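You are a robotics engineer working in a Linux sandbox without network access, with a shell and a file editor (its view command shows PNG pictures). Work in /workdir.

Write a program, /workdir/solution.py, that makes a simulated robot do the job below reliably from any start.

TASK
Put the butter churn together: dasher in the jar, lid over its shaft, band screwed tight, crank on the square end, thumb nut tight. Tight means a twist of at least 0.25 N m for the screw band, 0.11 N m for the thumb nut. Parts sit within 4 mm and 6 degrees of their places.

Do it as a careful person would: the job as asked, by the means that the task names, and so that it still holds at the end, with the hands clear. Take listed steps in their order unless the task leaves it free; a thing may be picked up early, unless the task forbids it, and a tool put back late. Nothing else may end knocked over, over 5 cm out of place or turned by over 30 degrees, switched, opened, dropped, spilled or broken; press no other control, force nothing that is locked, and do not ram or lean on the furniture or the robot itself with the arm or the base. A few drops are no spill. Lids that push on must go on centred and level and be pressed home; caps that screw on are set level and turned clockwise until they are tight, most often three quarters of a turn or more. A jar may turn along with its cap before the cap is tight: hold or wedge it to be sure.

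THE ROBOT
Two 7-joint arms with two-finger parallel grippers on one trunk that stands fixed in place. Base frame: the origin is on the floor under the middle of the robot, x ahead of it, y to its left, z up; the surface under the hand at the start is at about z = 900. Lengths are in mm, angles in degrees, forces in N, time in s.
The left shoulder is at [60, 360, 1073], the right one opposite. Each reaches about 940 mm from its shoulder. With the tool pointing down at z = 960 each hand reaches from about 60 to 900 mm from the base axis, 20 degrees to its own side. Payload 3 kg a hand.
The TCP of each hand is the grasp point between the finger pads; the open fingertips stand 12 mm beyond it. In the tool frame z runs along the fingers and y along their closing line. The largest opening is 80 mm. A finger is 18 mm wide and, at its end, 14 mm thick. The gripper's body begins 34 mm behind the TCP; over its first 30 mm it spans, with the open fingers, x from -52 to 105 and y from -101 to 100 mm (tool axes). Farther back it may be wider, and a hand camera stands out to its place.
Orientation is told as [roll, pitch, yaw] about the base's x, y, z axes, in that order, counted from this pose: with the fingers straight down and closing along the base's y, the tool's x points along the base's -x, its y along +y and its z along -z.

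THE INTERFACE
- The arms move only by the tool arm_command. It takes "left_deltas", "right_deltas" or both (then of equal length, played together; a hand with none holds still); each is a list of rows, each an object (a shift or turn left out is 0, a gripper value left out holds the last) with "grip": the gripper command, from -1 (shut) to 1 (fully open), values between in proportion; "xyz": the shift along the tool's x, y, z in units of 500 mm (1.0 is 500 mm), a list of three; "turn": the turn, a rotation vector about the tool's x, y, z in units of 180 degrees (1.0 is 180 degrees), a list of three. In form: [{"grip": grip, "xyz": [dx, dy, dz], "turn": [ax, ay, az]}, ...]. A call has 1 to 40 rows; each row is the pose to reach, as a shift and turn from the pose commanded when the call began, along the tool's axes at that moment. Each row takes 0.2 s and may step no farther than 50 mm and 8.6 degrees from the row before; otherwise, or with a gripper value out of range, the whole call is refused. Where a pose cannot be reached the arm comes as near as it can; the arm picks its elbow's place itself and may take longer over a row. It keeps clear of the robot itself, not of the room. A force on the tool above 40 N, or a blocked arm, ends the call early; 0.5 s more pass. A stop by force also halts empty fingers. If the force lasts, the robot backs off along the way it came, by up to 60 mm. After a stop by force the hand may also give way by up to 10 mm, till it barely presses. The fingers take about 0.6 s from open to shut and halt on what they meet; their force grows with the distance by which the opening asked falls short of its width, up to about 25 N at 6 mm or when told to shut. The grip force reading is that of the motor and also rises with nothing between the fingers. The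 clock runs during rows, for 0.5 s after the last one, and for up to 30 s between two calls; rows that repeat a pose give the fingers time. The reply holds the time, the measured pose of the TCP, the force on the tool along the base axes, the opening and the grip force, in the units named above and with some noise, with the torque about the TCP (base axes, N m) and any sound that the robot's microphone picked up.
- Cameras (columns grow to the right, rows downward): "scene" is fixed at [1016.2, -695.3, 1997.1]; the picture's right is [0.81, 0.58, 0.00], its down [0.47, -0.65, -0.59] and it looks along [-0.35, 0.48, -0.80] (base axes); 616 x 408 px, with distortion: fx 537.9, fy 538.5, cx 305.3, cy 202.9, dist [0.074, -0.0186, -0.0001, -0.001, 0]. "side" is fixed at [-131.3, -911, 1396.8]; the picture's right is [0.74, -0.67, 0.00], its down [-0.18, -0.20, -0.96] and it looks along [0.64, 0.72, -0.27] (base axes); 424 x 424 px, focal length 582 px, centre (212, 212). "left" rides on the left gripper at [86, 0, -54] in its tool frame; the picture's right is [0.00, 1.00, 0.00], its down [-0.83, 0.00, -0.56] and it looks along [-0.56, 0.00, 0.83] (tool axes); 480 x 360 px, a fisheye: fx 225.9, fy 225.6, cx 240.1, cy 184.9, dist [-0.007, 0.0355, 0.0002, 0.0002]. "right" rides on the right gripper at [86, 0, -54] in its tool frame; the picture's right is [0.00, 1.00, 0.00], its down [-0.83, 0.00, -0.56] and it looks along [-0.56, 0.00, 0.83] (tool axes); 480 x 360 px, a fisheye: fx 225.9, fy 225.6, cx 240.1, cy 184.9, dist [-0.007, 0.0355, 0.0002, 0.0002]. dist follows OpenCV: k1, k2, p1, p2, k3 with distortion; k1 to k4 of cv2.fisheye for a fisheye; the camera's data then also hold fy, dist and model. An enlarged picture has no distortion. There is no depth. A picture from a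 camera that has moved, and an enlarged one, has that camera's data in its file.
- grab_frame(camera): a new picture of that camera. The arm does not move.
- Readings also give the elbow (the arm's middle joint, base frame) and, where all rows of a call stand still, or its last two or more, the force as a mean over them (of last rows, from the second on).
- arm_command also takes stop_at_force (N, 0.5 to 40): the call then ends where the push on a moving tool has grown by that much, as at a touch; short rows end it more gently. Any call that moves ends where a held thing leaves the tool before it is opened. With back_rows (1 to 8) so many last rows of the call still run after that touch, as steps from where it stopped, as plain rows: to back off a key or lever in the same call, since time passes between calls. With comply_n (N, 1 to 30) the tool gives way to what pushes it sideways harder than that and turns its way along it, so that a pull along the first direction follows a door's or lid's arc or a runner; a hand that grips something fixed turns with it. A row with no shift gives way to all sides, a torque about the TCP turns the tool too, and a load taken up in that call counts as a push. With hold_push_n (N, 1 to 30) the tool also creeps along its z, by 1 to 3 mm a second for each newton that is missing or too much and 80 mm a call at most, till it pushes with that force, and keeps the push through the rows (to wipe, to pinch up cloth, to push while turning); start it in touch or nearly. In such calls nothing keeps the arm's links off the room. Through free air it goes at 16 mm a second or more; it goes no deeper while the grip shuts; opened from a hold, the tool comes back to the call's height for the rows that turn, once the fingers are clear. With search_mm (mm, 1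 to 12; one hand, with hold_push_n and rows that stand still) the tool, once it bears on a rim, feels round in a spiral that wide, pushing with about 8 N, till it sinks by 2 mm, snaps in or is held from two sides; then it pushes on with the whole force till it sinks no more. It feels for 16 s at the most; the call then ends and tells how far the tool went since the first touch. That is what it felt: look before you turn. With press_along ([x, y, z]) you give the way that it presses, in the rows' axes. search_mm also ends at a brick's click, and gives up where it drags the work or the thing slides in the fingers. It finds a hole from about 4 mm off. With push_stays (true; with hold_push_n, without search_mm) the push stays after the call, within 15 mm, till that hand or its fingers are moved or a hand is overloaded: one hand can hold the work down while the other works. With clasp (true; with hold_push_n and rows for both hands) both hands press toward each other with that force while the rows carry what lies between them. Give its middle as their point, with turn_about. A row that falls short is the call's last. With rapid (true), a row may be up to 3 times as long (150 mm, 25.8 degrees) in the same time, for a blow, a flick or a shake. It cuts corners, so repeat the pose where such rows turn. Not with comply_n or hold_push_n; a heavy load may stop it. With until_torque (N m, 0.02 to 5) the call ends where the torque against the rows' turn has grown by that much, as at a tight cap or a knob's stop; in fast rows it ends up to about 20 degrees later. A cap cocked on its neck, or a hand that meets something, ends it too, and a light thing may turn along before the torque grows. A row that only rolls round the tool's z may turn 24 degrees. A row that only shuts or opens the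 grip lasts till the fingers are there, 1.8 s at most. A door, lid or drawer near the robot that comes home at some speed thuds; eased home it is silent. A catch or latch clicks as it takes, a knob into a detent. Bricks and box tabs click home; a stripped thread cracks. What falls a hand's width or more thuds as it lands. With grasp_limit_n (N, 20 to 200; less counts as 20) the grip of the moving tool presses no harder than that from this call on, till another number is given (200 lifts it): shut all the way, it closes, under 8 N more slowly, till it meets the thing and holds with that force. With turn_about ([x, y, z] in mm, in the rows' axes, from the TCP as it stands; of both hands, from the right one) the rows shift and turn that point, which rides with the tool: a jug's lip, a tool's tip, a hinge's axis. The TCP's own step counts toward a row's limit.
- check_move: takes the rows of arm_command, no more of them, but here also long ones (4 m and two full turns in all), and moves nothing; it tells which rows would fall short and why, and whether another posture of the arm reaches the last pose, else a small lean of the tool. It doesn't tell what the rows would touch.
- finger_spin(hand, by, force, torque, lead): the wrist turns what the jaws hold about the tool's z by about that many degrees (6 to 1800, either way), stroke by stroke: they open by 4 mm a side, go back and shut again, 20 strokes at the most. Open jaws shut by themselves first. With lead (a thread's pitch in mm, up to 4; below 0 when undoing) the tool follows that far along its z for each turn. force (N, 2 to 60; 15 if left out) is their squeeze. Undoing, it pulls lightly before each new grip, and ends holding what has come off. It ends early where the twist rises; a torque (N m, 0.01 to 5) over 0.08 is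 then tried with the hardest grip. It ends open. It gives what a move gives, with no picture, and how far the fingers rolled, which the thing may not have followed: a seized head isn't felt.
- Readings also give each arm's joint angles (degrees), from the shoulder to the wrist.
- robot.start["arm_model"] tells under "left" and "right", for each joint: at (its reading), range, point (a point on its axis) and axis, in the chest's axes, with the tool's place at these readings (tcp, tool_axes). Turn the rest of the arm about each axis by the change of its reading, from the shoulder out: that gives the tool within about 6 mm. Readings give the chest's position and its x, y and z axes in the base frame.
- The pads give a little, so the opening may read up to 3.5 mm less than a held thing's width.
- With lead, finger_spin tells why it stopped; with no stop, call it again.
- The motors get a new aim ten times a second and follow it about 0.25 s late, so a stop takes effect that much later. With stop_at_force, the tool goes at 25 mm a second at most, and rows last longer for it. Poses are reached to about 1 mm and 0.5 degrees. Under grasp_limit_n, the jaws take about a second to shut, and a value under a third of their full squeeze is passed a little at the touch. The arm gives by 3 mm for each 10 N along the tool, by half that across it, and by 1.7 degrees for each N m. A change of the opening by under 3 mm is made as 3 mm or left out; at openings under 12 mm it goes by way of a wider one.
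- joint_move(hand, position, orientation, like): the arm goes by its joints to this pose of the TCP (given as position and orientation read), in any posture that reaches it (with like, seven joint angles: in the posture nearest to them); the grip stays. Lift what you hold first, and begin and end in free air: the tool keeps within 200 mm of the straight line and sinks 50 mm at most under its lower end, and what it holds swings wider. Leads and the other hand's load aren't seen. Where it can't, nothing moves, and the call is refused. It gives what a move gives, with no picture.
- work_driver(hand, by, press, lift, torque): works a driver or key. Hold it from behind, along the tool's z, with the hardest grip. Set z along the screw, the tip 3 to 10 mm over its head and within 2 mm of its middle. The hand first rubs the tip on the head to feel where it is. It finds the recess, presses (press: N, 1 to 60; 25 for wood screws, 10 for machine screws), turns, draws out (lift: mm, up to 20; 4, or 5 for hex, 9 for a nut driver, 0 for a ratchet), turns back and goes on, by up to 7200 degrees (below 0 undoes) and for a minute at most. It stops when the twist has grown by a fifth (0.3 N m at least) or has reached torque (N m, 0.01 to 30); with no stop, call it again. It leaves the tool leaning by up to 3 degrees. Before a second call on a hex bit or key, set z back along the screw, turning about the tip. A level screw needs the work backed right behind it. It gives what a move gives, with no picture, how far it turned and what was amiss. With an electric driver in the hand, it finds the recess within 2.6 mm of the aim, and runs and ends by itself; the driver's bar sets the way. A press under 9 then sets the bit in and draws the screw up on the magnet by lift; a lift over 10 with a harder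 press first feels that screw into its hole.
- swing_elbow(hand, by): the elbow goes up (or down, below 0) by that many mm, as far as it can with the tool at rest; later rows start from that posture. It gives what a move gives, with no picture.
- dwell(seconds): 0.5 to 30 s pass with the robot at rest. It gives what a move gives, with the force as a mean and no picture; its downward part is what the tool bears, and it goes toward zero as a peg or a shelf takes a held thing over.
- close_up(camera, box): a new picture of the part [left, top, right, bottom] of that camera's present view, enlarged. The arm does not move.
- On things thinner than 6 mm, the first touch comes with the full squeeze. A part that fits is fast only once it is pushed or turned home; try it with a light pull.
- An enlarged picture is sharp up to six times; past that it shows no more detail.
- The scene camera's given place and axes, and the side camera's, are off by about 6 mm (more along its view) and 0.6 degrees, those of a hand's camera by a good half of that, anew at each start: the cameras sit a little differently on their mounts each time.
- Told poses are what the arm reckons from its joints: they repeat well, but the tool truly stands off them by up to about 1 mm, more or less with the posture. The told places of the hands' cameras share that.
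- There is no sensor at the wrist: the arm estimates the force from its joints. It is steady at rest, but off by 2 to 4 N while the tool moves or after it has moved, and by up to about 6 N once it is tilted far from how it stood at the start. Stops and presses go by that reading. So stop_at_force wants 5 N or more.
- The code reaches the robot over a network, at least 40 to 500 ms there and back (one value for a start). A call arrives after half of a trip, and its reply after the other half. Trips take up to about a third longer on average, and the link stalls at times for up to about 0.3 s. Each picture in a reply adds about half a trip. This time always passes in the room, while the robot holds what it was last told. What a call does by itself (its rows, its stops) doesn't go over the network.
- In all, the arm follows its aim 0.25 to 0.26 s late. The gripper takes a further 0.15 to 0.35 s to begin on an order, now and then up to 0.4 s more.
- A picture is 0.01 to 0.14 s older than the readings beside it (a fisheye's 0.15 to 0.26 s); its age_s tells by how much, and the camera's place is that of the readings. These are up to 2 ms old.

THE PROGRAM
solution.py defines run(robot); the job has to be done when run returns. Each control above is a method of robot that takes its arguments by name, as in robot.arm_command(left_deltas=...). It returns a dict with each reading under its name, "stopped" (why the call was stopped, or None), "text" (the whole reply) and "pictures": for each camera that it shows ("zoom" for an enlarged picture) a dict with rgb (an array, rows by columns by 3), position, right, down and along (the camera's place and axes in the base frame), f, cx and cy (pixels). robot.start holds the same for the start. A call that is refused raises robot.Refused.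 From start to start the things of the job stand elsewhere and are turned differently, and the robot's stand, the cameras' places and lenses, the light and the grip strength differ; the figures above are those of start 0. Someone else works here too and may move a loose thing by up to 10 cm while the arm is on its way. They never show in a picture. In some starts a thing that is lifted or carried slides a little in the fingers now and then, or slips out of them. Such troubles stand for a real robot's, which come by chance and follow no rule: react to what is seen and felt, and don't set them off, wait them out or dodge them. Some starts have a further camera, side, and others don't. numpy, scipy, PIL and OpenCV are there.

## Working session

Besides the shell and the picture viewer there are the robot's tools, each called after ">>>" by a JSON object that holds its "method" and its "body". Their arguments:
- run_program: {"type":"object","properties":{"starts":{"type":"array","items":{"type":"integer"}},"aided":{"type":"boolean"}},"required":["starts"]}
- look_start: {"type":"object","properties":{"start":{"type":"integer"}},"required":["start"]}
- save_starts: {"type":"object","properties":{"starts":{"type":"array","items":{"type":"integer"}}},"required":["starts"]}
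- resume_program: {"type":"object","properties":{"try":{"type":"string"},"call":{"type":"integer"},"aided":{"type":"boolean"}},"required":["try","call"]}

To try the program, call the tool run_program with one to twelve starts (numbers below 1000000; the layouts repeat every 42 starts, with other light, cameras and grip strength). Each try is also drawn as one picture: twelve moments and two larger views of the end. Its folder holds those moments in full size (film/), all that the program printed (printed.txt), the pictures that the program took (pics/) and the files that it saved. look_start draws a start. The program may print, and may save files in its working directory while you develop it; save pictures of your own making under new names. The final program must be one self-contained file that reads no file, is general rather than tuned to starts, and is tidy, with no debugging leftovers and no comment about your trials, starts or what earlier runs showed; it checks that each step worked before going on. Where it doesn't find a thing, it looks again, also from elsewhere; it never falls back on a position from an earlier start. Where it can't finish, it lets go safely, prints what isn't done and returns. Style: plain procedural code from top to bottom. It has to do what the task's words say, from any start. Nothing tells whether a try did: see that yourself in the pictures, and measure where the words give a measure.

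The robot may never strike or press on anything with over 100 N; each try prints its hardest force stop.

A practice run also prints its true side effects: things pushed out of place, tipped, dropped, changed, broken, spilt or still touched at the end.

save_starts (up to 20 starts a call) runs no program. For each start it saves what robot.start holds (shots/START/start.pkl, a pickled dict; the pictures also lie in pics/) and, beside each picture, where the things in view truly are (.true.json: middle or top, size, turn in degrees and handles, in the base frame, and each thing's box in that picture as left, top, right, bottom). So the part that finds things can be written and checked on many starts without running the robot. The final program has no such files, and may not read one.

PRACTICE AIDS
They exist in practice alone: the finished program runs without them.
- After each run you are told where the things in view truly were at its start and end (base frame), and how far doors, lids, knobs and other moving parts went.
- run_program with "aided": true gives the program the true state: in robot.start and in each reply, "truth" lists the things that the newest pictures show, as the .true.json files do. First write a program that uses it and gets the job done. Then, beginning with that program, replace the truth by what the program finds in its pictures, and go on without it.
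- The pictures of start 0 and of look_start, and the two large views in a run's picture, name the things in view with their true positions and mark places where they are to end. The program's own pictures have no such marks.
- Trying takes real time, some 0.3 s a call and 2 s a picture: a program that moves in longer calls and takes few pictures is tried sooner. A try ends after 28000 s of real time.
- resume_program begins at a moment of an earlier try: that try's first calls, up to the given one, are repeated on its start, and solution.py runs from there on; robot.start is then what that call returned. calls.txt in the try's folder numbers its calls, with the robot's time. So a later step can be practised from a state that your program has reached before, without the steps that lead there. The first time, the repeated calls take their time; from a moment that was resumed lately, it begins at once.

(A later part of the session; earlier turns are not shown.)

```bash
cd /workdir/dev; cat plan.py
```

```text
# ---------------------------------------------------------------- planning

PARKED = {'left': np.array([380.0, 500, 1230, -45, 0, 0]), 'right': np.array([380.0, -500, 1230, 45, 0, 0])}
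EASY_POSTURE = [-24.0, -40.0, 0.0, 130.0, 0.0, 90.0, -69.0]
LEANS = (0, -15, -30, -42, -50, 15, 30, 45)
CRUISE = 265.0
SHORT_STROKE = {'band': 12, 'nut': 45}

# Where a part is gripped: the middle of the pads in the part's frame, and the part's width there.
GRIPS = {'dasher': [(0, 0, 165, 10)], 'lid': [(0, 0, 27, 21.8)], 'band': [(0, 0, 11, 67.4)],
         'crank': [(0, 0, 9, 20), (56, 0, 29, 17)], 'nut': [(0, 0, 9, 20.5)]}
FALLEN_GRIPS = {'dasher': (0, 0, 140, 10), 'lid': (0, 0, 5.4, 61.6), 'band': (0, 0, 8, 67.4), 'crank': (56, 0, 27, 17), 'nut': (0, 0, 8.5, 20.5)}

# Where a part goes: the part that guides it, and over that one's foot the heights at which it enters and is seated.
SEATS = {'dasher': ('jar', 150, 6.7), 'lid': ('dasher', 197.5, 137.9), 'band': ('lid', 59.6, -2.8),
         'crank': ('dasher', 197.5, 172.6), 'nut': ('dasher', 197.5, 192.5)}


def opening_for(width):
    return min(80.0, width + 22)


def obstacles(without=(), extra=np.zeros((0, 3))):
    """A search tree of all that stands on the counter, but for the parts named."""
    parts = [apply(P, surface(SHAPES[name], 6)) for name, P in STATE['parts'].items() if name not in without]
    return cKDTree(np.vstack([STATE['clutter'], extra] + parts))


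def placed(stances, points):
    T = pose_of(stances)
    return points @ T[..., :3, :3].swapaxes(-1, -2) + T[..., None, :3, 3]


def room(tree, points, enough=30.0):
    """For each row of points, the least distance from an obstacle."""
    low = points[..., 2] < tree.maxes[2] + enough
    distance = np.full(low.shape, float(enough))
    distance[low] = tree.query(points[low], distance_upper_bound=enough)[0]
    return distance.min(tuple(range(1, low.ndim)), initial=enough)


def arm_room(tree, hand, q):
    """For each route of joint angles, how far the forearm, its bulge at the wrist and the wrist stay from the obstacles."""
    R, p, joints, axes = links(hand, q.reshape(-1, 7))
    forearm = joints[:, 3:4] + np.linspace(0.3, 1, 8)[:, None] * (joints[:, 4:5] - joints[:, 3:4])
    points = np.concatenate([forearm, forearm[:, 4:] + 75 * axes[:, 5:6], (p - 250 * R[:, :, 2])[:, None]], 1)
    return room(tree, points.reshape(len(q), -1, 3), 90) - 60


def between(a, b, count):
    """Evenly spaced steps from each row of a to that of b, without a itself."""
    return a[:, None] + np.linspace(0, 1, count + 1)[1:, None] * (b - a)[:, None]


def strain(clearance, ease):
    """What speaks against a way of moving: little room, or little ease in the joints."""
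    cost = 300 / np.clip(clearance, 1, 30) + 100 / np.clip(ease, 1, 25) - 14
    return np.where((clearance < 2) | (ease < 2), np.inf, cost)


def tried(stances):
    """What speaks against stances like those with which a step has failed."""
    return sum(40 * (abs(stances - other)[:, :5] < [25, 25, 25, 15, 10]).all(1) for other in STATE['failed'])


def cheapest(cost, count):
    order = np.argsort(cost, kind='stable')[:count]
    return order[np.isfinite(cost[order])]


def grip_pose(centre, yaw, lean, ground):
    """The tool pose with the middle of the pads at centre, or as much higher as keeps the fingertips off the ground."""
    a = np.radians(abs(lean))
    z = max(centre[2], ground + 2.5 + 9 * (np.cos(a) + np.sin(a)) - 1.2 * np.sin(2 * a))
    return pose_of([centre[0], centre[1], z, yaw, lean, 0]) @ pose([0, 0, -3])


def wrist_from_shoulder(hand, stances):
    return placed(stances, np.array([[0, 0, -207.0]]))[:, 0] - shoulder(hand)


def lifted(hand, stances, z, reach=775):
    """The stances raised to at least z, and drawn toward the shoulder as far as it takes to keep the arm bent."""
    stances = np.c_[stances[:, :2], np.maximum(stances[:, 2], z), stances[:, 3:]]
    wrist = wrist_from_shoulder(hand, stances)
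    excess = np.linalg.norm(wrist[:, :2], axis=1) - np.sqrt(np.maximum(reach ** 2 - wrist[:, 2] ** 2, 0))
    stances[:, :2] -= unit(wrist[:, :2]) * np.maximum(excess, 0)[:, None]
    return stances


def from_park(hand, corners):
    """The joint angles at the corners of routes that begin at the parking place, and the ease of each route."""
    routes = np.stack([np.tile(PARKED[hand], (len(corners[0]), 1))] + corners, 1)
    q, ease = follow(hand, STATE['postures'][hand], routes)
    return q, ease[:, -1]


def holds_on(name, grip):
    """The tool poses in which the fingers could close on a part at this grip without the hand touching the counter."""
    P, body = STATE['parts'][name], hand_points()
    if 20 < tilt_of(P) < 160:
        yaws = np.degrees(np.arctan2(P[1, 2], P[0, 2])) + np.array([0, 180])
    elif name == 'crank' and grip[0] == 0:
        yaws = yaw_of(P) + np.array([-10, 0, 10, 170, 180, 190])
    else:
        yaws = range(0, 360, 10)
    holds = [grip_pose(apply(P, grip[:3]), yaw, lean, STATE['floor']) for yaw in yaws for lean in LEANS]
    return np.array([T for T in holds if apply(T, body)[:, 2].min() > STATE['floor'] + 5])


def ways_to_take(name, grip, hand):
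    """The easiest few ways at each lean in which this hand can take a part.

    Each has its cost, the stances at which the approach begins and ends, and the joint angles on the way out.
    """
    centre, own = apply(STATE['parts'][name], grip[:3]), apply(STATE['parts'][name], surface(SHAPES[name], 6))
    tree, points = obstacles([name], own[np.linalg.norm(own - centre, axis=1) > 45]), hand_points(opening_for(grip[3]))
    hold = stance_of(hand, holds_on(name, grip))
    hold = hold[np.linalg.norm(wrist_from_shoulder(hand, hold), axis=1) < 812]
    hold = hold[room(tree, placed(hold, points)) > 2] if len(hold) else hold
    if not len(hold):
        return []
    slant = np.concatenate([np.where(hold[:, 4] > 1, a, -a) for a in (0, 35, 65)])
    hold = np.tile(hold, (3, 1))
    start = hold - 110 * np.c_[pose_of(np.c_[hold[:, :4], slant, 0 * slant])[:, :3, 2], np.zeros((len(hold), 3))]
    high = lifted(hand, start, STATE['floor'] + CRUISE)
    q, ease = from_park(hand, [high, start, hold])
    clearance = arm_room(tree, hand, q) * (ease > 2)
    for share in (0.35, 1):
        eyes = placed(hold + share * (start - hold), STATE['cameras'][hand][None, :3, 3])[:, 0]
        clearance = np.minimum(clearance, 2 * room(tree, between(eyes, np.tile(centre, (len(eyes), 1)), 20)[:, :-3]) - 8)
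    for k in np.flatnonzero(clearance > 2):
        path = np.concatenate([between(start[[k]], hold[[k]], 5), between(high[[k]], start[[k]], 5)], 1)
        clearance[k] = min(clearance[k], room(tree, placed(path, points))[0])
    flat_view = np.maximum(0.6 - unit(eyes - centre)[:, 2], 0)
    knob_in_view = (grip == GRIPS['crank'][0]) * (abs(wrapped(hold[:, 3] - yaw_of(STATE['parts'][name]))) > 90)
    cost = 0.03 * abs(slant) + 0.1 * abs(hold[:, 4]) + 50 * flat_view + 6 * knob_in_view + strain(clearance, ease) + tried(hold)
    return [{'hand': hand, 'grip': grip, 'cost': cost[k], 'start': start[k], 'hold': hold[k], 'q': q[k, 1]}
            for lean in LEANS for k in cheapest(np.where(abs(hold[:, 4] - lean) < 1, cost, np.inf), 6)]


def look_pose(T):
    """The tool pose drawn back from T, so that the camera sees what lies under the held part."""
    return pose(T[:3, 3] - 45 * unit(T[:3, 0] * [1, 1, 0]) + [0, 0, 20], T[:3, :3])


def plan_carry(name, choices, leans, relay):
    """Of these pairs of a way to take a part and a goal, the easiest, or None.

    The goal is the part's seat or, for a relay, a place on the counter. The tool's lean there is in the range given.
    """
    plans, tree, beside = [], obstacles([name]), obstacles([name] if relay else [name, 'dasher'])
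    entry = 30 if relay else SEATS[name][1] - SEATS[name][2]
    for hand in HANDS:
        options = [dict(way, goal=goal, seat=stance_of(hand, goal @ inv(STATE['parts'][name]) @ pose_of(way['hold'])))
                   for way, goal in choices if way['hand'] == hand]
        options = [option for option in options if leans[0] <= option['seat'][4] <= leans[1]]
        if not options:
            continue
        cost, start, hold, seat, q = (np.array([option[key] for option in options]) for key in ('cost', 'start', 'hold', 'seat', 'q'))
        over = seat + [0, 0, entry + 10, 0, 0, 0]
        look = stance_of(hand, np.array([T @ pose([0, 0, -70]) if relay else look_pose(T) for T in pose_of(over)]), seat[:, 3])
        high = lifted(hand, start, np.maximum(look[:, 2], STATE['floor'] + CRUISE))
        near = lifted(hand, look, high[:, 2])
        q, ease = follow(hand, q, np.stack([start, high, near, look, over, seat], 1))
        cost = cost + 0.01 * abs(seat[:, 3] - hold[:, 3]) + 0.002 * np.linalg.norm(near[:, :2] - high[:, :2], axis=1)
        for k in cheapest(cost + strain(30, ease[:, -1]), 60):
            load = apply(inv(pose_of(hold[k])) @ STATE['parts'][name], surface(SHAPES[name]))
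            legs = (hold, start, 4), (start, high, 4), (high, near, 12), (near, look, 2 + 4 * relay)
            trip = np.concatenate([between(a[[k]], b[[k]], count) for a, b, count in legs], 1)
            landing = np.concatenate([between(look[[k]], over[[k]], 2), between(over[[k]], seat[[k]], 4)], 1)
            clearance = min(room(tree, placed(trip, np.vstack([load, hand_points(options[k]['grip'][3])])))[0],
                            room(beside, placed(landing, hand_points()))[0], arm_room(tree, hand, q[[k]])[0])
            plans.append(dict(options[k], cost=cost[k] + strain(clearance, ease[k, -1]), high=high[k], near=near[k], look=look[k], relay=relay))
            plans[-1]['dbg'] = clearance, ease[k, -1]  # dev
    return min((plan for plan in plans if np.isfinite(plan['cost'])), key=lambda plan: plan['cost'], default=None)


def plan_fitting(name, ways):
    """A way to bring a part straight to its seat on the churn, or None."""
    guide, _, seat = SEATS[name]
    goals = [raised(STATE['parts'][guide], seat) @ pose(R=spin('z', a)) for a in range(0, 360, 90 if name == 'crank' else 20)]
    choices = [(way, goal) for way in ways if way['grip'] == GRIPS[name][0] for goal in goals]
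    return plan_carry(name, choices, (-52, -40 if name == 'band' else 32), False)


def free_spots(name, hands):
    """Places on the counter with room for a part and a hand, which these hands reach well; best first."""
    spots = cell_points(0, 6)[ndimage.distance_transform_edt(STATE['counter'])[::6, ::6] * CELL > 60]
    clearance = room(obstacles([name]), spots[:, None] + np.arange(10, 200, 30)[:, None] * [0, 0, 1], 140)
    cost = np.where(clearance > 75, 140 - clearance, np.inf) + 0.1 * np.linalg.norm(spots - STATE['parts'][name][:3, 3], axis=1)
    cost += sum(np.maximum(np.linalg.norm(spots[:, :2] - shoulder(hand)[:2], axis=1) - 700, 0) for hand in hands)
    chosen = []
    for k in cheapest(cost, len(cost)):
        if all(np.linalg.norm(spots[k] - other) > 70 for other in chosen):
            chosen.append(spots[k])
    return chosen


def plan_relay(name, ways):
    """A way to set a part down upright at a place from where it can well be fitted, or None."""
    worker = min(HANDS, key=lambda hand: np.linalg.norm(STATE['parts']['jar'][:3, 3] - shoulder(hand)))
    where, plans = STATE['parts'][name], []
    for spot in free_spots(name, {worker, min(ways, key=lambda way: way['cost'])['hand']})[:4]:
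        turns = (0, 60, 120, 180, 240, 300) if name == 'crank' else range(0, 360, 30)
        plan = plan_carry(name, [(way, pose(spot, spin('z', bearing(worker, spot) + a))) for way in ways for a in turns], (-52, 32), True)
        if plan:
            STATE['parts'][name] = plan['goal']
            onward = plan_fitting(name, ways_to_take(name, GRIPS[name][0], worker))
            STATE['parts'][name] = where
            plans += [dict(plan, cost=plan['cost'] + onward['cost'] + 10)] if onward else []
            if onward and onward['cost'] < 25:
                break
    return min(plans, key=lambda plan: plan['cost'], default=None)


def most_upright(name, way):
    """Of the poses in which a part taken this way can be set down over the origin, the one that stands best."""
    G, body, fingers = inv(pose_of(way['hold'])) @ STATE['parts'][name], hand_points(), hand_points(opening_for(way['grip'][3]))
    goals = []
    for lean in range(-60, 61, 2):
        goal = laid(name, (pose_of([0, 0, 0, way['hold'][3], lean, 0]) @ G)[:3, :3], (0, 0))
        goal = raised(goal, max(STATE['floor'] + 1 - apply(goal @ inv(G), fingers)[:, 2].min(), 0))
        if apply(goal, surface(SHAPES[name], 3))[:, 2].min() < STATE['floor'] + 6 < apply(goal @ inv(G), body)[:, 2].min():
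            goals.append(goal)
    return min(goals, key=lambda T: abs(tilt_of(T) - STATE.get('want', 0)), default=None)  # dev
    return min(goals, key=tilt_of, default=None)


def plan_righting(name):
    """A way to set a fallen part down again as nearly upright as one turn of the hand gets it, or None."""
    ways = [(way, most_upright(name, way)) for hand in HANDS for way in ways_to_take(name, FALLEN_GRIPS[name], hand)]
    ways = [(dict(way, cost=way['cost'] + 2 * tilt_of(goal)), goal) for way, goal in ways if goal is not None]
    ways = [(dict(way, cost=way['cost'] - 2 * tilt_of(goal) + 2 * abs(tilt_of(goal) - STATE.get('want', 0))), goal) for way, goal in ways]  # dev
    choices = [(way, pose(spot * [1, 1, 0], spin('z', a)) @ goal) for spot in free_spots(name, HANDS)[:4] for way, goal in ways for a in range(0, 360, 45)]
    return plan_carry(name, choices, (-61, 61), True)


def plan_errand(name):
    """The easiest way to get a part nearer to its seat: straight there, or by way of a better stand on the counter."""
    if STATE.get('want'): return plan_righting(name)  # dev
    if tilt_of(STATE['parts'][name]) > 20:
        return plan_righting(name)
    ways = [way for grip in GRIPS[name] for hand in HANDS for way in ways_to_take(name, grip, hand)]
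    plans = [plan_fitting(name, ways)]
    if ways and not (plans[0] and plans[0]['cost'] < 35):
        plans.append(plan_relay(name, ways))
    return min(filter(None, plans), key=lambda plan: plan['cost'], default=None)


def stroke_pose(name, yaw, lean):
    """The tool pose in which the band or the nut is gripped on the churn."""
    foot = STATE['parts'][name][:3, 3]
    return grip_pose(foot + [0, 0, 16 if name == 'band' else 0], yaw, lean, foot[2] - 0.7)


def plan_arcs(name, hand, lean):
    """The arcs over which a hand can turn the band or the nut at this lean, each with its first yaw and its span.

    At the band, spans near a multiple of 90 degrees are left out: the dasher's square end would not show such a turn.
    """
    yaws = np.round(middle_yaw(hand, STATE['parts'][name][:3, 3]), -1) + np.arange(-360, 201, 10)
    grips = np.array([np.r_[stroke_pose(name, yaw, lean)[:3, 3], yaw, lean, 0] for yaw in yaws])
    first = np.arange(16, len(yaws))
    steps = first[:, None] - np.arange(17)
    tree = obstacles(['jar'] + list(STATE['fitted']))
    clearance = np.minimum.accumulate(room(tree, placed(grips, hand_points(opening_for(GRIPS[name][0][3]))))[steps], 1)
    over = grips[first] + [0, 0, 70, 0, 0, 0]
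    high = lifted(hand, over, STATE['floor'] + CRUISE)
    routes = np.concatenate([np.stack([np.tile(PARKED[hand], (len(first), 1)), high, over], 1), grips[steps]], 1)
    ease = follow(hand, STATE['postures'][hand], routes)[1][:, 2:]
    cost = strain(clearance, ease) + 3000 / (10 * np.arange(17) + 1)
    cost[:, [0, 1, 2, 3] + [7, 8, 9, 10, 11, 15, 16] * (name == 'band')] = np.inf
    return [{'hand': hand, 'lean': lean, 'yaw': yaws[k], 'span': 10 * row.argmin(), 'cost': row.min(), 'high': high[n]}
            for n, (k, row) in enumerate(zip(first, cost)) if np.isfinite(row.min())]


def hold_pose(name, azimuth, lean):
    """The tool pose in which the second hand, coming from this azimuth, steadies the work.

    For the nut it grips the crank's knob. For the band the side of one finger lies on the dasher's tip.
    """
    yaw = azimuth + 180 * (lean > 0)
    if name == 'nut':
        return pose_of(np.r_[STATE['parts']['crank'][:3, 3] + spin('z', azimuth) @ [56, 0, 29], yaw, lean, 0]) @ pose([0, 0, -3])
    return pose_of(np.r_[STATE['parts']['dasher'][:3, 3] + [0, 0, 197.5], yaw, lean, 0]) @ pose([-9 * np.sign(lean), -7, -5])


def plan_holds(name, hand):
    """The ways in which a hand can steady the work from its own side."""
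    leans = (75, 62) if name == 'nut' else (82, -82)
    choices = [(azimuth * (1 if hand == 'left' else -1), lean) for azimuth in range(30, 180, 10) for lean in leans]
    hold = stance_of(hand, np.array([hold_pose(name, *choice) for choice in choices]))
    start = stance_of(hand, pose_of(hold) @ pose([0, 0, -85]), hold[:, 3])
    high = lifted(hand, start, STATE['floor'] + CRUISE + 60)
    q, ease = from_park(hand, [high, start, hold])
    tree = obstacles(['jar'] + STATE['fitted'])
    path = np.concatenate([between(high, start, 4), between(start, hold, 3)], 1)
    cost = strain(np.minimum(room(tree, placed(path, hand_points(48))), arm_room(tree, hand, q)), ease)
    cost += tried(hold)
    return [{'hand': hand, 'azimuth': azimuth, 'lean': lean, 'hold': hold[k], 'high': high[k],
             'cost': cost[k] + 0.05 * abs(abs(azimuth) - 110) + 3 * leans.index(lean)}
            for k, (azimuth, lean) in enumerate(choices) if np.isfinite(cost[k])]


def hands_apart(name, lean, hold_lean, yaws):
    """How near the turning hand comes to the steadying one at these yaws, counted from the latter's azimuth."""
    helper = cKDTree(apply(hold_pose(name, 0, hold_lean), hand_points(48 if name == 'nut' else 1)))
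    return min(helper.query(apply(stroke_pose(name, yaw, lean), hand_points(opening_for(GRIPS[name][0][3]))))[0].min() for yaw in yaws)


def plan_turning(name):
    """The easiest pair of an arc for turning the band or the nut and a hold for the other hand, or None.

    At the band the turning hand leans, so that the dasher's shaft passes its palm. While the other hand is there too,
    the two have to stand side by side: the strokes are then short, and begin at the hold's azimuth plus its lead.
    """
    leans, leads = ((-42, -50), range(180, 201, 5)) if name == 'band' else ((0, 10, 18, 26), range(3, 44, 5))
    pairs, apart = [], {}
    for hand, helper in (HANDS, HANDS[::-1]):
        holds = [dict(hold, lead=lead) for hold in plan_holds(name, helper) for lead in leads]
        for arc in [arc for lean in leans for arc in plan_arcs(name, hand, lean)]:
            for hold in holds:
                key = (arc['lean'], hold['lean'], (hold['lead'], hold['lead'] - SHORT_STROKE[name]))
                if (arc['yaw'] - hold['azimuth'] - hold['lead']) % 360 <= arc['span'] - SHORT_STROKE[name]:
                    apart[key] = apart.get(key) or hands_apart(name, *key)
                    pairs.append((arc['cost'] + 0.25 * abs(arc['lean']) + hold['cost'] + 200 / apart[key], arc, hold))
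    return min(pairs, key=lambda pair: pair[0])[1:] if pairs else None
```

```bash
cd /workdir/dev; wc job.py; sed -n 1,330p job.py
```

```text
  603  3731 28966 job.py


# ---------------------------------------------------------------- finding and measuring the parts

# Where the left hand looks the counter over from, as x, y, yaw and lean; the right hand mirrors it.
SURVEY = [(480, 160, 0, 0), (450, 380, 0, 0), (660, 380, 0, 0), (660, 160, 0, 0),
          (700, 330, -110, -15), (760, 340, -175, -30), (790, 135, -190, -30), (590, 170, -190, -30)]

# The least edge score at which a part counts as found from afar.
FOUND = {'jar': 0.3, 'dasher': 0.42, 'lid': 0.5, 'band': 0.5, 'crank': 0.45, 'nut': 0.4}

# What is looked at to aim a part, in the frame of the part that guides it.
SHAFT = TIP + [('round', 0, 0, 5.05, 148, 172.2, 'ts')]
SIGHTS = {'dasher': SHAPES['jar'], 'lid': SHAFT, 'band': SHAPES['lid'],
          'crank': TIP + [('round', 0, 0, 5.05, 170, 172.2, 't')], 'nut': TIP[:2] + [('round', 0, 0, 10, 180, 187, 't')]}

# A part that stops less than this far over its seat has nothing else to rest on.
SLACK = {'dasher': 10, 'lid': 2.8, 'band': 3, 'crank': 4, 'nut': 3}


# How else than upright a part can come to rest: its turn about its own axis, and its tilt.
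RESTS = {'dasher': [(45, 97)], 'lid': [(0, 127), (0, 180)], 'band': [(0, 90), (0, 180)],
         'crank': [(90, 90), (-90, 90)], 'nut': [(0, 59), (0, 90), (0, 180)]}


class Setback(Exception):
    """A step did not go as meant."""


def go(hand, targets, opening=None, **options):
    if not move(hand, targets, opening, **options):
        raise Setback('the %s hand did not get there (%s)' % (hand, STATE['read']['stopped'] or 'out of reach'))


def creep(hand, target):
    """Move slowly to a tool pose, stopping at a touch. A stop that does not come again was no touch."""
    for _ in range(3):
        if move(hand, target, step=5, rest=1, stop_at_force=9) or np.linalg.norm(gap(tool(hand), target)[:3]) < 2.5:
            return
    raise Setback('something is in the way of the %s hand' % hand)


def enter(hand, corners, opening=None, **options):
    """Move through corners by which the hand can back out again."""
    for corner in corners:
        go(hand, corner, opening, **options)
        STATE['trails'].setdefault(hand, []).append(corner)


def park(hand):
    """Back out the way the hand came, and bring the arm to its easy posture at the parking place."""
    move(hand, STATE['trails'].pop(hand, [])[::-1] + [PARKED[hand]])
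    if abs(reading(hand, 'joint angles') - EASY_POSTURE).max() > 20:
        act('joint_move', hand=hand, position=PARKED[hand][:3].tolist(), orientation=[0.0, 0.0, PARKED[hand][3]], like=EASY_POSTURE)
        STATE['aims'].pop(hand, None)
    STATE['postures'][hand], STATE['yaws'][hand] = reading(hand, 'joint angles'), PARKED[hand][3]


def move_churn(name, T):
    """Note a new pose of one of the churn's parts; the others keep to its axis."""
    for other in ['jar'] + STATE['fitted']:
        STATE['parts'][other] = pose(np.r_[T[:2, 3], STATE['parts'][other][2, 3]], STATE['parts'][other][:3, :3])
    STATE['parts'][name] = T


def churn_shape():
    """The round parts of the churn as far as it is put together, in the jar's frame."""
    pieces = {'dasher': SHAFT[:2] + SHAFT[3:], 'crank': SHAPES['crank'][:1]}
    jar = STATE['parts']['jar'][2, 3] if STATE['fitted'] else 0
    return SHAPES['jar'] + [piece for name in STATE['fitted'] for piece in raised_shape(pieces.get(name, SHAPES[name]), STATE['parts'][name][2, 3] - jar)]


def look_over_counter(height):
    """Views of the counter from both hands as they sweep over it at this height."""
    views = []
    for x, y, yaw, lean in SURVEY:
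        move_hands({hand: np.array([x, s * y, STATE['floor'] + height, s * yaw, lean, 0]) for hand, s in zip(HANDS, (1, -1))}, 40, rest=2)
        for hand in HANDS:
            if not STATE['calibrated'].get(hand):
                STATE['calibrated'][hand] = calibrate(hand) > 0.7
            views.append(hand_view(hand, act('grab_frame', camera=hand)['pictures'][hand]))
            keep(views[-1], hand, 'survey')  # dev
    move_hands(PARKED)
    for hand in HANDS:
        park(hand)
    return views


def survey(lost=None):
    """Find the jar, the loose parts and whatever else stands about. What is not found is looked for again from elsewhere.

    A part that was lost may have fallen over, and is examined closely.
    """
    views = []
    for height in (300, 270):
        views += look_over_counter(height)
        map_counter(views[-16:])
        before = [np.r_[STATE['parts']['jar'][:2, 3], STATE['floor']]] if STATE['parts'] else []
        found = {name: find(views, name, SHAPES[name]) for name in SEATS if name not in STATE['fitted']}
        found['jar'] = find(views, 'jar', churn_shape(), before)
        missing = [name for name, (_, score) in found.items() if score < FOUND[name]]
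        note('survey', *['%s %.0f,%.0f %.2f' % (name, T[0, 3], T[1, 3], score) for name, (T, score) in found.items()])  # dev
        if not set(missing) - {lost}:
            break
    if 'jar' in missing:
        raise Setback('the jar was not found')
    last = STATE['parts'].get(lost, found.get(lost, found['jar'])[0])[:3, 3]
    STATE['parts'] = {name: STATE['parts'][name] for name in STATE['fitted']}
    STATE['parts'].update({name: T for name, (T, _) in found.items() if name not in missing})
    move_churn('jar', found['jar'][0])
    if lost in found:
        places = sorted(covered_places(views, obstacles([lost])), key=lambda place: np.linalg.norm(place - last))
        places.insert(0 if STATE['parts'].pop(lost, None) is not None else 2, middle_of(lost, found[lost][0]))
        examine(lost, places[:4])
    clutter = clutter_around(STATE['parts'])
    if STATE['fitted']:
        shaded = np.linalg.norm(clutter[:, :2] - STATE['parts']['jar'][:2, 3], axis=1) < 150
        clutter = clutter[~shaded | (cKDTree(STATE['clutter']).query(clutter)[0] < 12)]
    STATE['clutter'] = clutter


def look_at(hand, shape, T, border=10.0):
    return zoom(hand, apply(T, outline(shape, np.array([0.0, 200, 300]), 4)[0]), border)


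def behind(view, names):
    """The view, with what these parts hide left out."""
    hoop = [('round', 29.4 * np.cos(a), 29.4 * np.sin(a), 4.7, 0, 16.3, '') for a in np.radians(range(0, 360, 10))]
    solids = dict(SHAPES, band=hoop, crank=SHAPES['crank'] + [('round', 56, 0, 9.5, 5, 43, '')])
    return dict(view, blockers=view['blockers'] + [(solids[name], STATE['parts'][name]) for name in names])


def locate(views, shape, T, reach, turns=0, tilt=0.0):
    """Fit a shape that stands within so many mm and degrees of T. Returns its pose and how well the views bear it out."""
    poses = np.array([nudged(T, np.r_[0, 0, 0, 0, 0, a]) for a in np.arange(-turns, turns + 1, 5)])
    for grain, span in [(2, reach)] * (reach > 6) + [(1, min(reach, 6)), (0.4, 1.6)]:
        poses[:, :3, 3] = T[:3, 3]
        T = search(views, shape, poses, grid([span, span, 0], grain), grain)[0]
    T, support = fit(views, shape, T, np.array([3, 3, 1, tilt, tilt, 5 * (turns > 0)]), 1.0 if np.ptp(surface(shape)[:, 0]) < 15 else 2.0)
    if len(visible_edges(views[-1], shape, T, 1)[0]) > 40:
        support = min(support, 1.4 * fit(views[-1:], shape, T, np.array([1, 1, 1, 0, 0, 0]))[1])
    return T, support


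def has_heading(name, T):
    """Whether a turn about the upright shows on a part in this pose."""
    return name in ('crank', 'dasher') or 20 < tilt_of(T) < 160


def recognise(views, name, place):
    """Of the ways in which a part can rest near place, the one with the most edges borne out: its pose and support."""
    shape, size, found = SHAPES[name], np.ptp(surface(SHAPES[name]), axis=0).max(), []
    for rest in [(0, 0)] + RESTS[name]:
        T = laid(name, spin('zy', rest), place)
        step, grain = min(800 / size, 15), 2 + (size > 50) + (size > 100)
        turns = np.arange(0, 360 if has_heading(name, T) else 1, step)
        for span in (12 + size / 4, 2 * grain):
            T = search(views, shape, [turned(T, middle_of(name, T), a) for a in turns], grid([span, span, 0], grain), grain)[0]
            turns, grain = np.linspace(-step, step, 9) * has_heading(name, T), grain / 2
        found.append(locate(views, shape, T, 2))
    note('rests', name, *[x for T, support in found for x in (T, support)], STATE.get('truth', {}).get(name))  # dev
    return max(found, key=lambda f: (f[1] - 0.45) * sum(len(visible_edges(view, shape, f[0], 1)[0]) for view in views))


def hover(place):
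    """Bring the nearer hand high over a place, looking down at it. Returns that hand."""
    hand = min(HANDS, key=lambda hand: np.linalg.norm(place - shoulder(hand)))
    enter(hand, [lifted(hand, np.r_[place, bearing(hand, place), -15, 0][None], STATE['floor'] + CRUISE)[0]], 80, rest=1)
    return hand


def examine(name, places):
    """Look closely at each of these places in turn, until the part is made out at one of them."""
    for place in places:
        hand, views = hover(place), []
        over, size = tool(hand), np.ptp(surface(SHAPES[name]), axis=0).max()
        for side in (0, 100, -100):
            move(hand, over @ pose([0, side, 0]), rest=1)
            views.append(zoom(hand, place[None], 20 + 0.7 * size))
        park(hand)
        note('examine', name, place)  # dev
        T, support = recognise(views, name, place)
        if support > 0.55:
            STATE['parts'][name] = T
            return


def measure_held():
    """Find how the held part now sits in the fingers; it may have slid down or swung between the pads."""
    hand, name, G = STATE['held']
    shape, T, twist = SHAPES[name], tool(hand), name in ('crank', 'dasher')
    views = [look_at(hand, piece, T @ G, 12) for piece in ([TIP, paddle(True) + paddle(False)] if name == 'dasher' else [shape])]
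    up = (T @ G)[:3, 2]
    axes = np.c_[unit(np.cross(T[:3, 1], up)), T[:3, 1], up]
    still = fit(views, shape, T @ G, np.array([0.3, 0.2, 0.3, 0.3, 0.6, 1.5 * twist]), 1.0 + twist, axes=axes)
    swings = [T @ pose([0, 0, 3], spin('y', a)) @ pose([0, 0, -3]) @ G @ pose(R=spin('z', b))
              for a in range(-30, 31, 2) for b in ((-3, 0, 3) if name == 'crank' else [0]) if abs(a) < 9 or name != 'nut']
    slid = search(views, shape, swings, (grid([1 + 2 * twist, 0, 7], 1) - [0, 0, 6]) @ axes.T, 1)[0]
    slid = fit(views, shape, slid, np.array([0.7, 0.2, 2, 0.5, 2, 4 * twist]), axes=axes)
    note('held', name, *[(gap(T @ G, P).reshape(2, 3) @ axes).ravel().round(1) for P, _ in (still, slid)], still[1], slid[1], off(name, still[0]), off(name, slid[0]))  # dev
    STATE['parts'][name] = (slid if slid[1] > 1.06 * still[1] else still)[0]
    STATE['held'] = (hand, name, inv(T) @ STATE['parts'][name])


# ---------------------------------------------------------------- taking and placing


def grip(hand, name, width):
    if not width - 4.5 < jaws(hand, 0) < width + 2:
        raise Setback('the %s is not between the fingers as it should be' % name)
    note('grip', name, reading(hand, 'grip_width'), reading(hand, 'grip_force'))  # dev


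def take(name, plan):
    """Come down on a part, aiming anew on the way, and grip it."""
    hand, P = plan['hand'], STATE['parts'][name]
    hold, start = pose_of(plan['hold']), pose_of(plan['start'])
    way_out, turns = np.r_[start[:3, 3] - hold[:3, 3], 0, 0, 0], 10 * has_heading(name, P)
    enter(hand, [lifted(hand, plan['start'][None], STATE['floor'] + CRUISE)[0], start], opening_for(plan['grip'][3]), rest=1)
    views = []
    for share, reach in ((1, 12), (0.35, 3), (0, 2)):
        if share < 1:
            d = gap(STATE['parts'][name], P) * [1, 1, 0, 0, 0, 1]
            hold = nudged(turned(hold, STATE['parts'][name][:3, 3], d[5] * (name == 'crank' or tilt_of(P) > 20)), d * [1, 1, 0, 0, 0, 0])
            STATE['parts'][name] = nudged(STATE['parts'][name], d)
            creep(hand, nudged(hold, share * way_out))
        views = views[-1:] + [look_at(hand, SHAPES[name], STATE['parts'][name], reach + 8)]
        P, support = locate(views, SHAPES[name], STATE['parts'][name], reach, turns)
        note('see', name, P, support, off(name, P))  # dev
        if support < 0.45:
            raise Setback('the %s is not where it was' % name)
    STATE['trails'][hand][-1] = nudged(hold, way_out)
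    STATE['errand'] = dict(plan, hold=hold)
    grip(hand, name, plan['grip'][3])
    G = inv(tool(hand)) @ P
    G[1, 3] -= apply(G, plan['grip'][:3])[1]
    STATE['held'] = (hand, name, G)


def lower(hand, seat, entry, drift=np.zeros(3)):
    """Feel down to the tool pose seat, slowly where the part enters. Returns the height over seat at which it stops.

    The hand comes down beside seat by drift and takes that up over the last 30 mm.
    """
    height = np.inf
    for _ in range(4):
        heights = [tool(hand)[2, 3] - seat[2, 3]]
        while heights[-1] > -4:
            heights.append(heights[-1] - (5 if 12 < heights[-1] < entry - 28 else 1.6))
        rows = [nudged(seat, np.r_[drift * np.clip((z - 8) / 22, 0, 1) + [0, 0, z], 0, 0, 0]) for z in heights[1:]]
        all(send({hand: rows[k:k + 40]}, stop_at_force=6) for k in range(0, len(rows), 40))
        before, height = height, tool(hand)[2, 3] - seat[2, 3]
        note('lower', round(height, 1), reading(hand, 'force'), reading(hand, 'grip_width'))  # dev
        if reading(hand, 'grip_width') < 4:
            raise Setback('the part slipped out of the fingers')
        if height < 2 or height > before - 1:
            break
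    return height


def let_go(hand, width):
    jaws(hand, opening_for(width))
    STATE['held'] = None


def set_down(hand, seat):
    """Feel the held part down onto the counter and let go."""
    go(hand, raised(seat, 22), step=15)
    lower(hand, seat, 0)
    let_go(hand, reading(hand, 'grip_width'))
    go(hand, raised(seat, 22), step=15)


def aim_at_seat(name, plan):
    """Look at the held part and its guide from two sides and from straight above.

    Returns the part's pose on its seat and where the jar stands.
    """
    hand, (guide, entry, seat) = plan['hand'], SEATS[name]
    views, goal = [], plan['goal']
    for back, side, height in [(45, 40, entry + 30), (45, -40, entry + 30), (0, 0, entry + 10)] + [(0, 0, 20)] * (name == 'band'):
        target = goal @ inv(STATE['held'][2])
        aside = side * target[:3, 1] - back * unit(target[:3, 0] * [1, 1, 0])
        target = nudged(target, np.r_[aside + [0, 0, height - seat], 0, 0, 0])
        go(hand, pose_of(lifted(hand, stance_of(hand, target[None]), 0, 795)[0]) if side else target, step=20, rest=1)
        STATE['trails'][hand][1:] = [raised(tool(hand), max(entry + 10 - height, 0))]
        if side >= 0:
            measure_held()
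        STATE['parts'][name] = tool(hand) @ STATE['held'][2]
        views.append(behind(look_at(hand, SIGHTS[name], STATE['parts'][guide], 6 if not side else 36 if name == 'lid' else 20), [name]))
        if side < 0:
            jar, support = locate(views, churn_shape(), STATE['parts']['jar'], 12)
            note('see', 'churn', jar, support, off('jar', jar))  # dev
            if support < 0.35:
                raise Setback('the churn is not where it was')
            move_churn('jar', jar)
        if side <= 0:
            turns = 45 * (name in ('lid', 'crank')) if side else 5 * (name == 'crank')
            T, support = locate(views, SIGHTS[name], STATE['parts'][guide], 1 if not side else 6 if name == 'lid' else 4, turns)
            if name == 'nut':
                T = search(views, TIP[:2], T, grid([1.3, 1.3, 0.7], 0.3), 0.3)[0]
                T, support = fit(views, TIP[:2], T, np.array([1, 1, 0.5, 0, 0, 0]), 0.5, step=0.4)
            note('see', guide, T, support, off(guide, T))  # dev
            if support < 0.45:
                raise Setback('the %s is not where it was' % guide)
            move_churn(guide, T)
            twist = wrapped(yaw_of(T) - yaw_of(goal), 0, 90) if name == 'crank' else 0
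            goal = pose(raised(T, seat)[:3, 3], spin('z', twist) @ goal[:3, :3])
    return goal, jar


def check_seat(name, hand, over):
    """See from the tool pose over, and from further back, whether a part sits on its seat, at its height and level."""
    guide, _, height = SEATS[name]
    expected, views = STATE['parts'][name], []
    shape = SHAFT if name == 'dasher' else SHAPES[name]
    for T in (over, look_pose(over)):
        move(hand, T, step=20, rest=1)
        views.append(behind(look_at(hand, shape, expected, 50 if name == 'crank' else 10), STATE['fitted']))
    T, support = locate(views, shape, expected, 4, {'dasher': 45, 'crank': 180}.get(name, 0), 0 if name in ('dasher', 'nut') else 4)
    over_seat = T[2, 3] - STATE['parts'][guide][2, 3] - height
    note('seated', name, T, support, 'over %.1f' % over_seat, off(name, T))  # dev
    if support < 0.48 or over_seat > SLACK[name] or tilt_of(T) > (11 if name == 'crank' else 5):
        raise Setback('the %s does not sit right' % name)
    STATE['fitted'].append(name)
    move_churn(name, T if name == 'crank' else pose(T[:3, 3], spin('z', yaw_of(T))))


def fit_on(name, plan):
    """Bring the held part down onto its seat on the churn and let go.
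```

```bash
cd /workdir/dev; sed -n 331,800p job.py; cat dev.py
```

```text
    The camera is least sure along its line of sight, so further attempts aim a little short or long.
    """
    hand, (guide, entry, height) = plan['hand'], SEATS[name]
    for beyond in (0, 1, -1, 2, -2):
        goal, jar = aim_at_seat(name, plan)
        drift = np.clip(goal[:3, 3] - jar[:3, 3], -3, 3) * [1, 1, 0] * (name == 'lid')
        seat = goal @ inv(STATE['held'][2])
        seat = nudged(seat, np.r_[beyond * unit(seat[:3, 0] * [1, 1, 0]) - drift, 0, 0, 0])
        if lower(hand, seat, entry - height, drift) < SLACK[name]:
            break
        go(hand, pose(np.r_[tool(hand)[:2, 3], seat[2, 3] + entry - height + 12], seat[:3, :3]), step=10)
    else:
        raise Setback('the %s does not go down onto its seat' % name)
    STATE['parts'][name] = tool(hand) @ STATE['held'][2]
    let_go(hand, plan['grip'][3])
    over = raised(tool(hand), 40 if name in ('dasher', 'crank', 'nut') else entry - height + 10)
    STATE['trails'][hand][1:] = [over]
    check_seat(name, hand, over)


def carry(name, plan):
    """Carry the held part to where the plan takes it, and leave it there."""
    hand, high, near = plan['hand'], plan['high'], plan['near']
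    go(hand, STATE['trails'][hand][-1], step=30)
    STATE['trails'][hand] = [high]
    go(hand, [high, near], step=30)
    STATE['trails'][hand] = [near]
    if plan['relay']:
        if name == 'dasher':
            measure_held()
        enter(hand, [plan['look']], step=30)
        set_down(hand, plan['goal'] @ inv(STATE['held'][2]))
        STATE['parts'][name] = plan['goal']
    else:
        fit_on(name, plan)
    park(hand)


def put_back():
    """Return the held part to where it was taken from."""
    plan = STATE['errand']
    hand, way = plan['hand'], [plan['high'], plan['start']]
    go(hand, STATE['trails'][hand][::-1] + way[:1], step=30)
    STATE['trails'][hand] = way[:1]
    enter(hand, way[1:], step=30)
    set_down(hand, plan['hold'])


def run_errand(name):
    """Take a loose part and fit it, or stand it where it can better be taken from."""
    if name not in STATE['parts']:
        raise Setback('the %s was not found' % name)
    plan = plan_errand(name)
    if not plan:
        raise Setback('there is no clear way to take the %s' % name)
    note('PLAN', name, plan['hand'], 'relay' * plan['relay'], round(plan['cost']), plan['hold'][:5].round(), plan['seat'][:5].round(), np.round(plan['dbg']))  # dev
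    STATE['failed'].append(plan['hold'])
    fallen = tilt_of(STATE['parts'][name]) > 20
    fallen |= bool(STATE.get('want'))  # dev
    take(name, plan)
    carry(name, plan)
    STATE['failed'].pop()
    if fallen:
        examine(name, [middle_of(name, STATE['parts'].pop(name))])


# ---------------------------------------------------------------- screwing tight


def stroke(name, arc, yaw, span, push=0):
    """Grip the band or the nut at this yaw, turn it clockwise, let go and swing back. Returns the twist at the end of the turn.

    During the turn the hand aims push mm too low, and so presses lightly on the thread.
    """
    hand, width, first = arc['hand'], GRIPS[name][0][3], stroke_pose(name, yaw, arc['lean'])
    STATE['trails'][hand][-1] = raised(first, 70)
    go(hand, first, step=10)
    grip(hand, name, width)
    centre = STATE['parts'][name][:3, 3]
    rows = [turned(first, centre, -a, -push) for a in np.linspace(0, span, max(int(span / 7.9) + 2, 9))]
    whole = send({hand: rows + [raised(rows[-1], push)] * (push > 0)})
    twist = reading(hand, 'moment')[2]
    note('stroke', round(span), whole, gap(first, tool(hand))[[0, 1, 2, 5]], reading(hand, 'force'), twist, rel(name), reading(hand, 'grip_width'), reading(HANDS[hand == 'left'], 'force'))  # dev
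    jaws(hand, min(80, width + 13))
    twist -= reading(hand, 'moment')[2]
    note('open', reading(hand, 'moment')[2], twist)  # dev
    done = gap(tool(hand), first)[5]
    if not send({hand: [turned(first, centre, -a) for a in np.linspace(done, 0, int(abs(done) / 7.9) + 2)] + [first]}) or not whole:
        raise Setback('something is in the way of the %s hand' % hand)
    return twist


def follow_churn(hand, name, *earlier):
    """Measure the band or the nut anew, as the churn creeps while it is worked on. Returns the view."""
    view = look_at(hand, SHAPES[name] + raised_shape(TIP, -131) * (name == 'band'), STATE['parts'][name], 10 if name == 'band' else 60)
    T, support = locate([behind(v, ['lid', 'dasher'] * (name == 'band')) for v in earlier + (view,)], SHAPES[name], STATE['parts'][name], 5)
    note('follow', name, T, support)  # dev
    if support < 0.4:
        raise Setback('the %s is not where it was' % name)
    move_churn(name, T)
    return view


def square_turn(hand):
    """By how many degrees the dasher's square end has turned clockwise since the last look."""
    before = yaw_of(STATE['parts']['dasher'])
    STATE['parts']['dasher'] = locate([follow_churn(hand, 'band')], SIGHTS['crank'], STATE['parts']['dasher'], 2, 45)[0]
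    note('pointer', STATE['parts']['dasher'], off('dasher', STATE['parts']['dasher']))  # dev
    return wrapped(before - yaw_of(STATE['parts']['dasher']), 30, 90)


def crank_turn(hand):
    """By how many degrees the crank has turned clockwise since the last look. The hand rises, so as not to hide it."""
    before, low = yaw_of(STATE['parts']['crank']), look_at(hand, SHAPES['nut'], STATE['parts']['nut'])
    move(hand, raised(commanded(hand), 70), step=25, rest=1)
    view = behind(follow_churn(hand, 'nut', low), ['nut'])
    STATE['parts']['crank'], support = locate([view], SHAPES['crank'], STATE['parts']['crank'], 1, 180, 3)
    note('pointer', STATE['parts']['crank'], support, off('crank', STATE['parts']['crank']))  # dev
    if support < 0.5:
        raise Setback('the crank is not where it was')
    return wrapped(before - yaw_of(STATE['parts']['crank']), 150)


def come_to_turn(name):
    """Bring one hand down around the band or the nut. Returns its arc and the hold for the other hand."""
    pair = plan_turning(name)
    if not pair:
        raise Setback('there is no room to turn the %s' % name)
    arc, hand = pair[0], pair[0]['hand']
    STATE['failed'].append(pair[1]['hold'])
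    note('PLAN turn', name, arc['hand'], arc['lean'], arc['yaw'], arc['span'], pair[1]['azimuth'], pair[1]['lean'], pair[1]['lead'])  # dev
    enter(hand, [arc['high'], raised(stroke_pose(name, arc['yaw'], arc['lean']), 70)], opening_for(GRIPS[name][0][3]))
    for height in (25, 0):
        follow_churn(hand, name)
        creep(hand, raised(stroke_pose(name, arc['yaw'], arc['lean']), height))
    return pair


def tighten_band():
    """Run the band down until the jar turns along, and tighten it while the other hand wedges the jar.

    The dasher stands in the jar: its square end shows when the jar turns, and a push on its tip holds the jar down.
    """
    arc, hold = come_to_turn('band')
    hand, helper, yaw = arc['hand'], hold['hand'], hold['azimuth'] + hold['lead']
    square_turn(hand)
    turns = [0]
    while min(turns[-2:]) < 15 or STATE['parts']['band'][2, 3] > STATE['parts']['lid'][2, 3] - 6:
        if len(turns) * arc['span'] > 1200:
            raise Setback('the band does not run down')
        stroke('band', arc, arc['yaw'], arc['span'], 2.5)
        turns.append(square_turn(hand))
    go(hand, stroke_pose('band', yaw, arc['lean']))
    over = raised(hold_pose('band', hold['azimuth'], hold['lean']), 5)
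    enter(helper, [hold['high'], over @ pose([0, 0, -85]), over], 0)
    twists = []
    while sum(twist > 0.35 for twist in twists) < 2:
        if len(twists) == 10:
            raise Setback('the band does not get tight')
        if not twists or reading(helper, 'force')[2] < 22:
            send({helper: [commanded(helper)] * 10}, push_stays=True, hold_push_n=30, press_along=(-tool(helper)[2, :3]).tolist())
            note('press', gap(over, tool(helper))[:3], reading(helper, 'force'))  # dev
        twists.append(stroke('band', arc, yaw, SHORT_STROKE['band']))
    park(helper)
    square_turn(hand)
    STATE['tight'].append('band')
    park(hand)


def tighten_nut():
    """Run the nut down until the crank turns along, bring the knob round to the other hand, and tighten while that holds it."""
    arc, hold = come_to_turn('nut')
    hand, helper = arc['hand'], hold['hand']
    crank_turn(hand)
    span, down = arc['span'], 0
    for _ in range(4000 // span):
        stroke('nut', arc, arc['yaw'], span, 2.5)
        down += crank_turn(hand)
        to_go = wrapped(yaw_of(STATE['parts']['crank']) - hold['azimuth'], 170)
        if down > 60 and to_go < 10:
            break
        span = min(arc['span'], to_go) if down > 60 else span
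    else:
        raise Setback('the nut does not run down')
    yaw = hold['azimuth'] + hold['lead']
    go(hand, [raised(stroke_pose('nut', yaw, arc['lean']), height) for height in (70, 0)], step=10)
    knob = hold_pose('nut', hold['azimuth'], hold['lean'])
    enter(helper, [hold['high'], knob @ pose([0, 0, -85])], 48)
    creep(helper, knob)
    twists = []
    while sum(twist > 0.17 for twist in twists[2:]) < 2:
        if len(twists) == 20:
            raise Setback('the nut does not get tight')
        go(helper, knob, 21)
        twists.append(stroke('nut', arc, yaw, 11 if len(twists) > 3 and len(twists) % 3 else SHORT_STROKE['nut']))
    jaws(helper, 48)
    park(helper)
    crank_turn(hand)
    STATE['tight'].append('nut')
    park(hand)


# ---------------------------------------------------------------- the job


def withdraw():
    """Put back what is held, let go, and take both hands away."""
    if STATE['held'] and jaws(STATE['held'][0], 0) > 4:
        put_back()
    STATE['held'] = None
    for hand in HANDS:
        jaws(hand, min(80, reading(hand, 'grip_width') + 20))
    for hand in sorted(HANDS, key=lambda hand: tool(hand)[2, 2], reverse=True):
        park(hand)


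def recover(name):
    """After a setback with this part, look the counter over again. If the part is not there, see whether it is on its seat."""
    withdraw()
    tell()  # dev
    survey(name)
    if name not in STATE['parts']:
        guide, _, height = SEATS[name]
        STATE['parts'][name] = raised(STATE['parts'][guide], height)
        hand = hover(STATE['parts']['jar'][:3, 3])
        check_seat(name, hand, tool(hand))
        park(hand)


def attempt(step, *arguments):
    """Run a step and tell whether it went through."""
    try:
        step(*arguments)
    except (Setback, STATE['robot'].Refused, ValueError, IndexError) as why:
        note('SETBACK', why, '' if isinstance(why, Setback) else __import__('traceback').format_exc())  # dev
        print('Setback: %s.' % why)
        return False
    checkpoint('%s_%s' % (step.__name__, ''.join(arguments)))  # dev
    return True


def steps_left():
    steps = [(name, kind) for name in SEATS for kind in ['fitted'] + ['tight'] * (name in ('band', 'nut'))]
    return [(name, kind) for name, kind in steps if name not in STATE[kind]]


def assemble(fine):
    """Go through the steps in their order, looking again after each setback."""
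    setbacks = 0
    for _ in range(40):
        if not steps_left() or setbacks == 8:
            break
        name, kind = steps_left()[0]
        if not fine:
            fine = attempt(recover, name)
        elif kind == 'fitted':
            fine = attempt(run_errand, name)
        else:
            fine = attempt(tighten_band if name == 'band' else tighten_nut)
        setbacks += not fine
    for _ in range(3):
        fine = fine or attempt(withdraw)
    tell()  # dev


def run(robot):
    begin(robot)
    assemble(attempt(survey))
    for name, kind in steps_left():
        print('Not done: the %s is not %s.' % (name, kind))
    if not steps_left():
        print('The churn is put together; the band and the nut are tight.')

import pickle, types
np.set_printoptions(suppress=True, linewidth=250, precision=2)
LOG = []
def note(*a):
    out = []
    for x in a:
        if isinstance(x, np.ndarray) and x.shape == (4, 4): x = '(%.1f %.1f %.1f y%.1f t%.1f)' % (*x[:3, 3], yaw_of(x), tilt_of(x))
        elif isinstance(x, (float, np.floating)) or (isinstance(x, np.ndarray) and x.ndim == 0): x = '%.2f' % x
        out.append(str(x))
    line = '%d c%d v%d ' % (STATE['read']['time_s'], STATE.get('calls', 0), STATE.get('n', 0)) + ' '.join(out)
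    with open('log.txt', 'a') as f: f.write(line + '\n')
    if a[0] in ('SOUND', 'TRUTH'): print(line)
def heard(reply):
    STATE['calls'] = STATE.get('calls', 0) + 1
    for t in reply.get('truth') or []:
        if t['name'] in ('churn jar', 'wooden dasher', 'churn lid', 'crank', 'screw band', 'thumb nut'): STATE.setdefault('truth', {})[t['name'].split()[-1]] = t
    for l in reply['text'].split('\n'):
        if 'out of reach' in l: note('REACH', l[:400], reply['left_joint angles'], reply['right_joint angles'])
        if any(w in l.lower() for w in ('sound', 'thud', 'crack', 'click', 'microphone', 'heard')): note('SOUND', l[:150])
def rel(name):
    T = STATE.get('truth', {}); a = {'band': 'jar', 'nut': 'crank'}[name]
    return '' if name not in T or a not in T else 'rel %.0f %s %.0f' % ((T[name]['yaw'] - T[a]['yaw']) % 360, a, T[a]['yaw'])
MID={'jar':75,'dasher':98.75,'lid':16,'band':8,'nut':7}
def off(name, T):
    t = STATE.get('truth', {}).get(name)
    if not t: return ''
    c = apply(T, [27.2, 0, 21] if name == 'crank' else [0, 0, MID[name]])
    return '{%.1f %.1f %.1f y%.0f t%s}' % (*(c - t['centre']), (yaw_of(T) - t['yaw'] + 180) % 360 - 180, t['tilt'])
def tell():
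    act('grab_frame', camera='scene'); T = STATE.get('truth', {})
    note('TRUTH', ' '.join(f"{k}{[int(x) for x in T[k]['centre']]}y{T[k]['yaw']:.0f}t{T[k]['tilt']}" for k in SHAPES if k in T))
def keep(v, hand, name='z'):
    STATE['n'] = STATE.get('n', 0) + 1
    pickle.dump(dict(v, tool=tool(hand), tone=None, hand=hand, width=float(reading(hand, 'grip_width')), parts=dict(STATE['parts']), held=STATE['held'], truth=dict(STATE.get('truth', {}))), open('v%03d_%s.pkl' % (STATE['n'], name), 'wb'))
    return v
def checkpoint(name):
    note('CHECKPOINT', name)
    pickle.dump({k: v for k, v in STATE.items() if k != 'robot'}, open('state_%s.pkl' % name, 'wb'))
_act = act
def act(control, **arguments):
    reply = _act(control, **arguments)
    if control not in ('close_up', 'grab_frame', 'check_move'):
        with open('joints.txt', 'a') as f:
            for h in HANDS:
                if h + '_deltas' in arguments or arguments.get('hand') == h:
                    f.write('c%d %s %s %s\n' % (STATE['calls'], h, stance_of(h, tool(h)).round(1).tolist(), list(reply[h + '_joint angles'])))
    return reply
```

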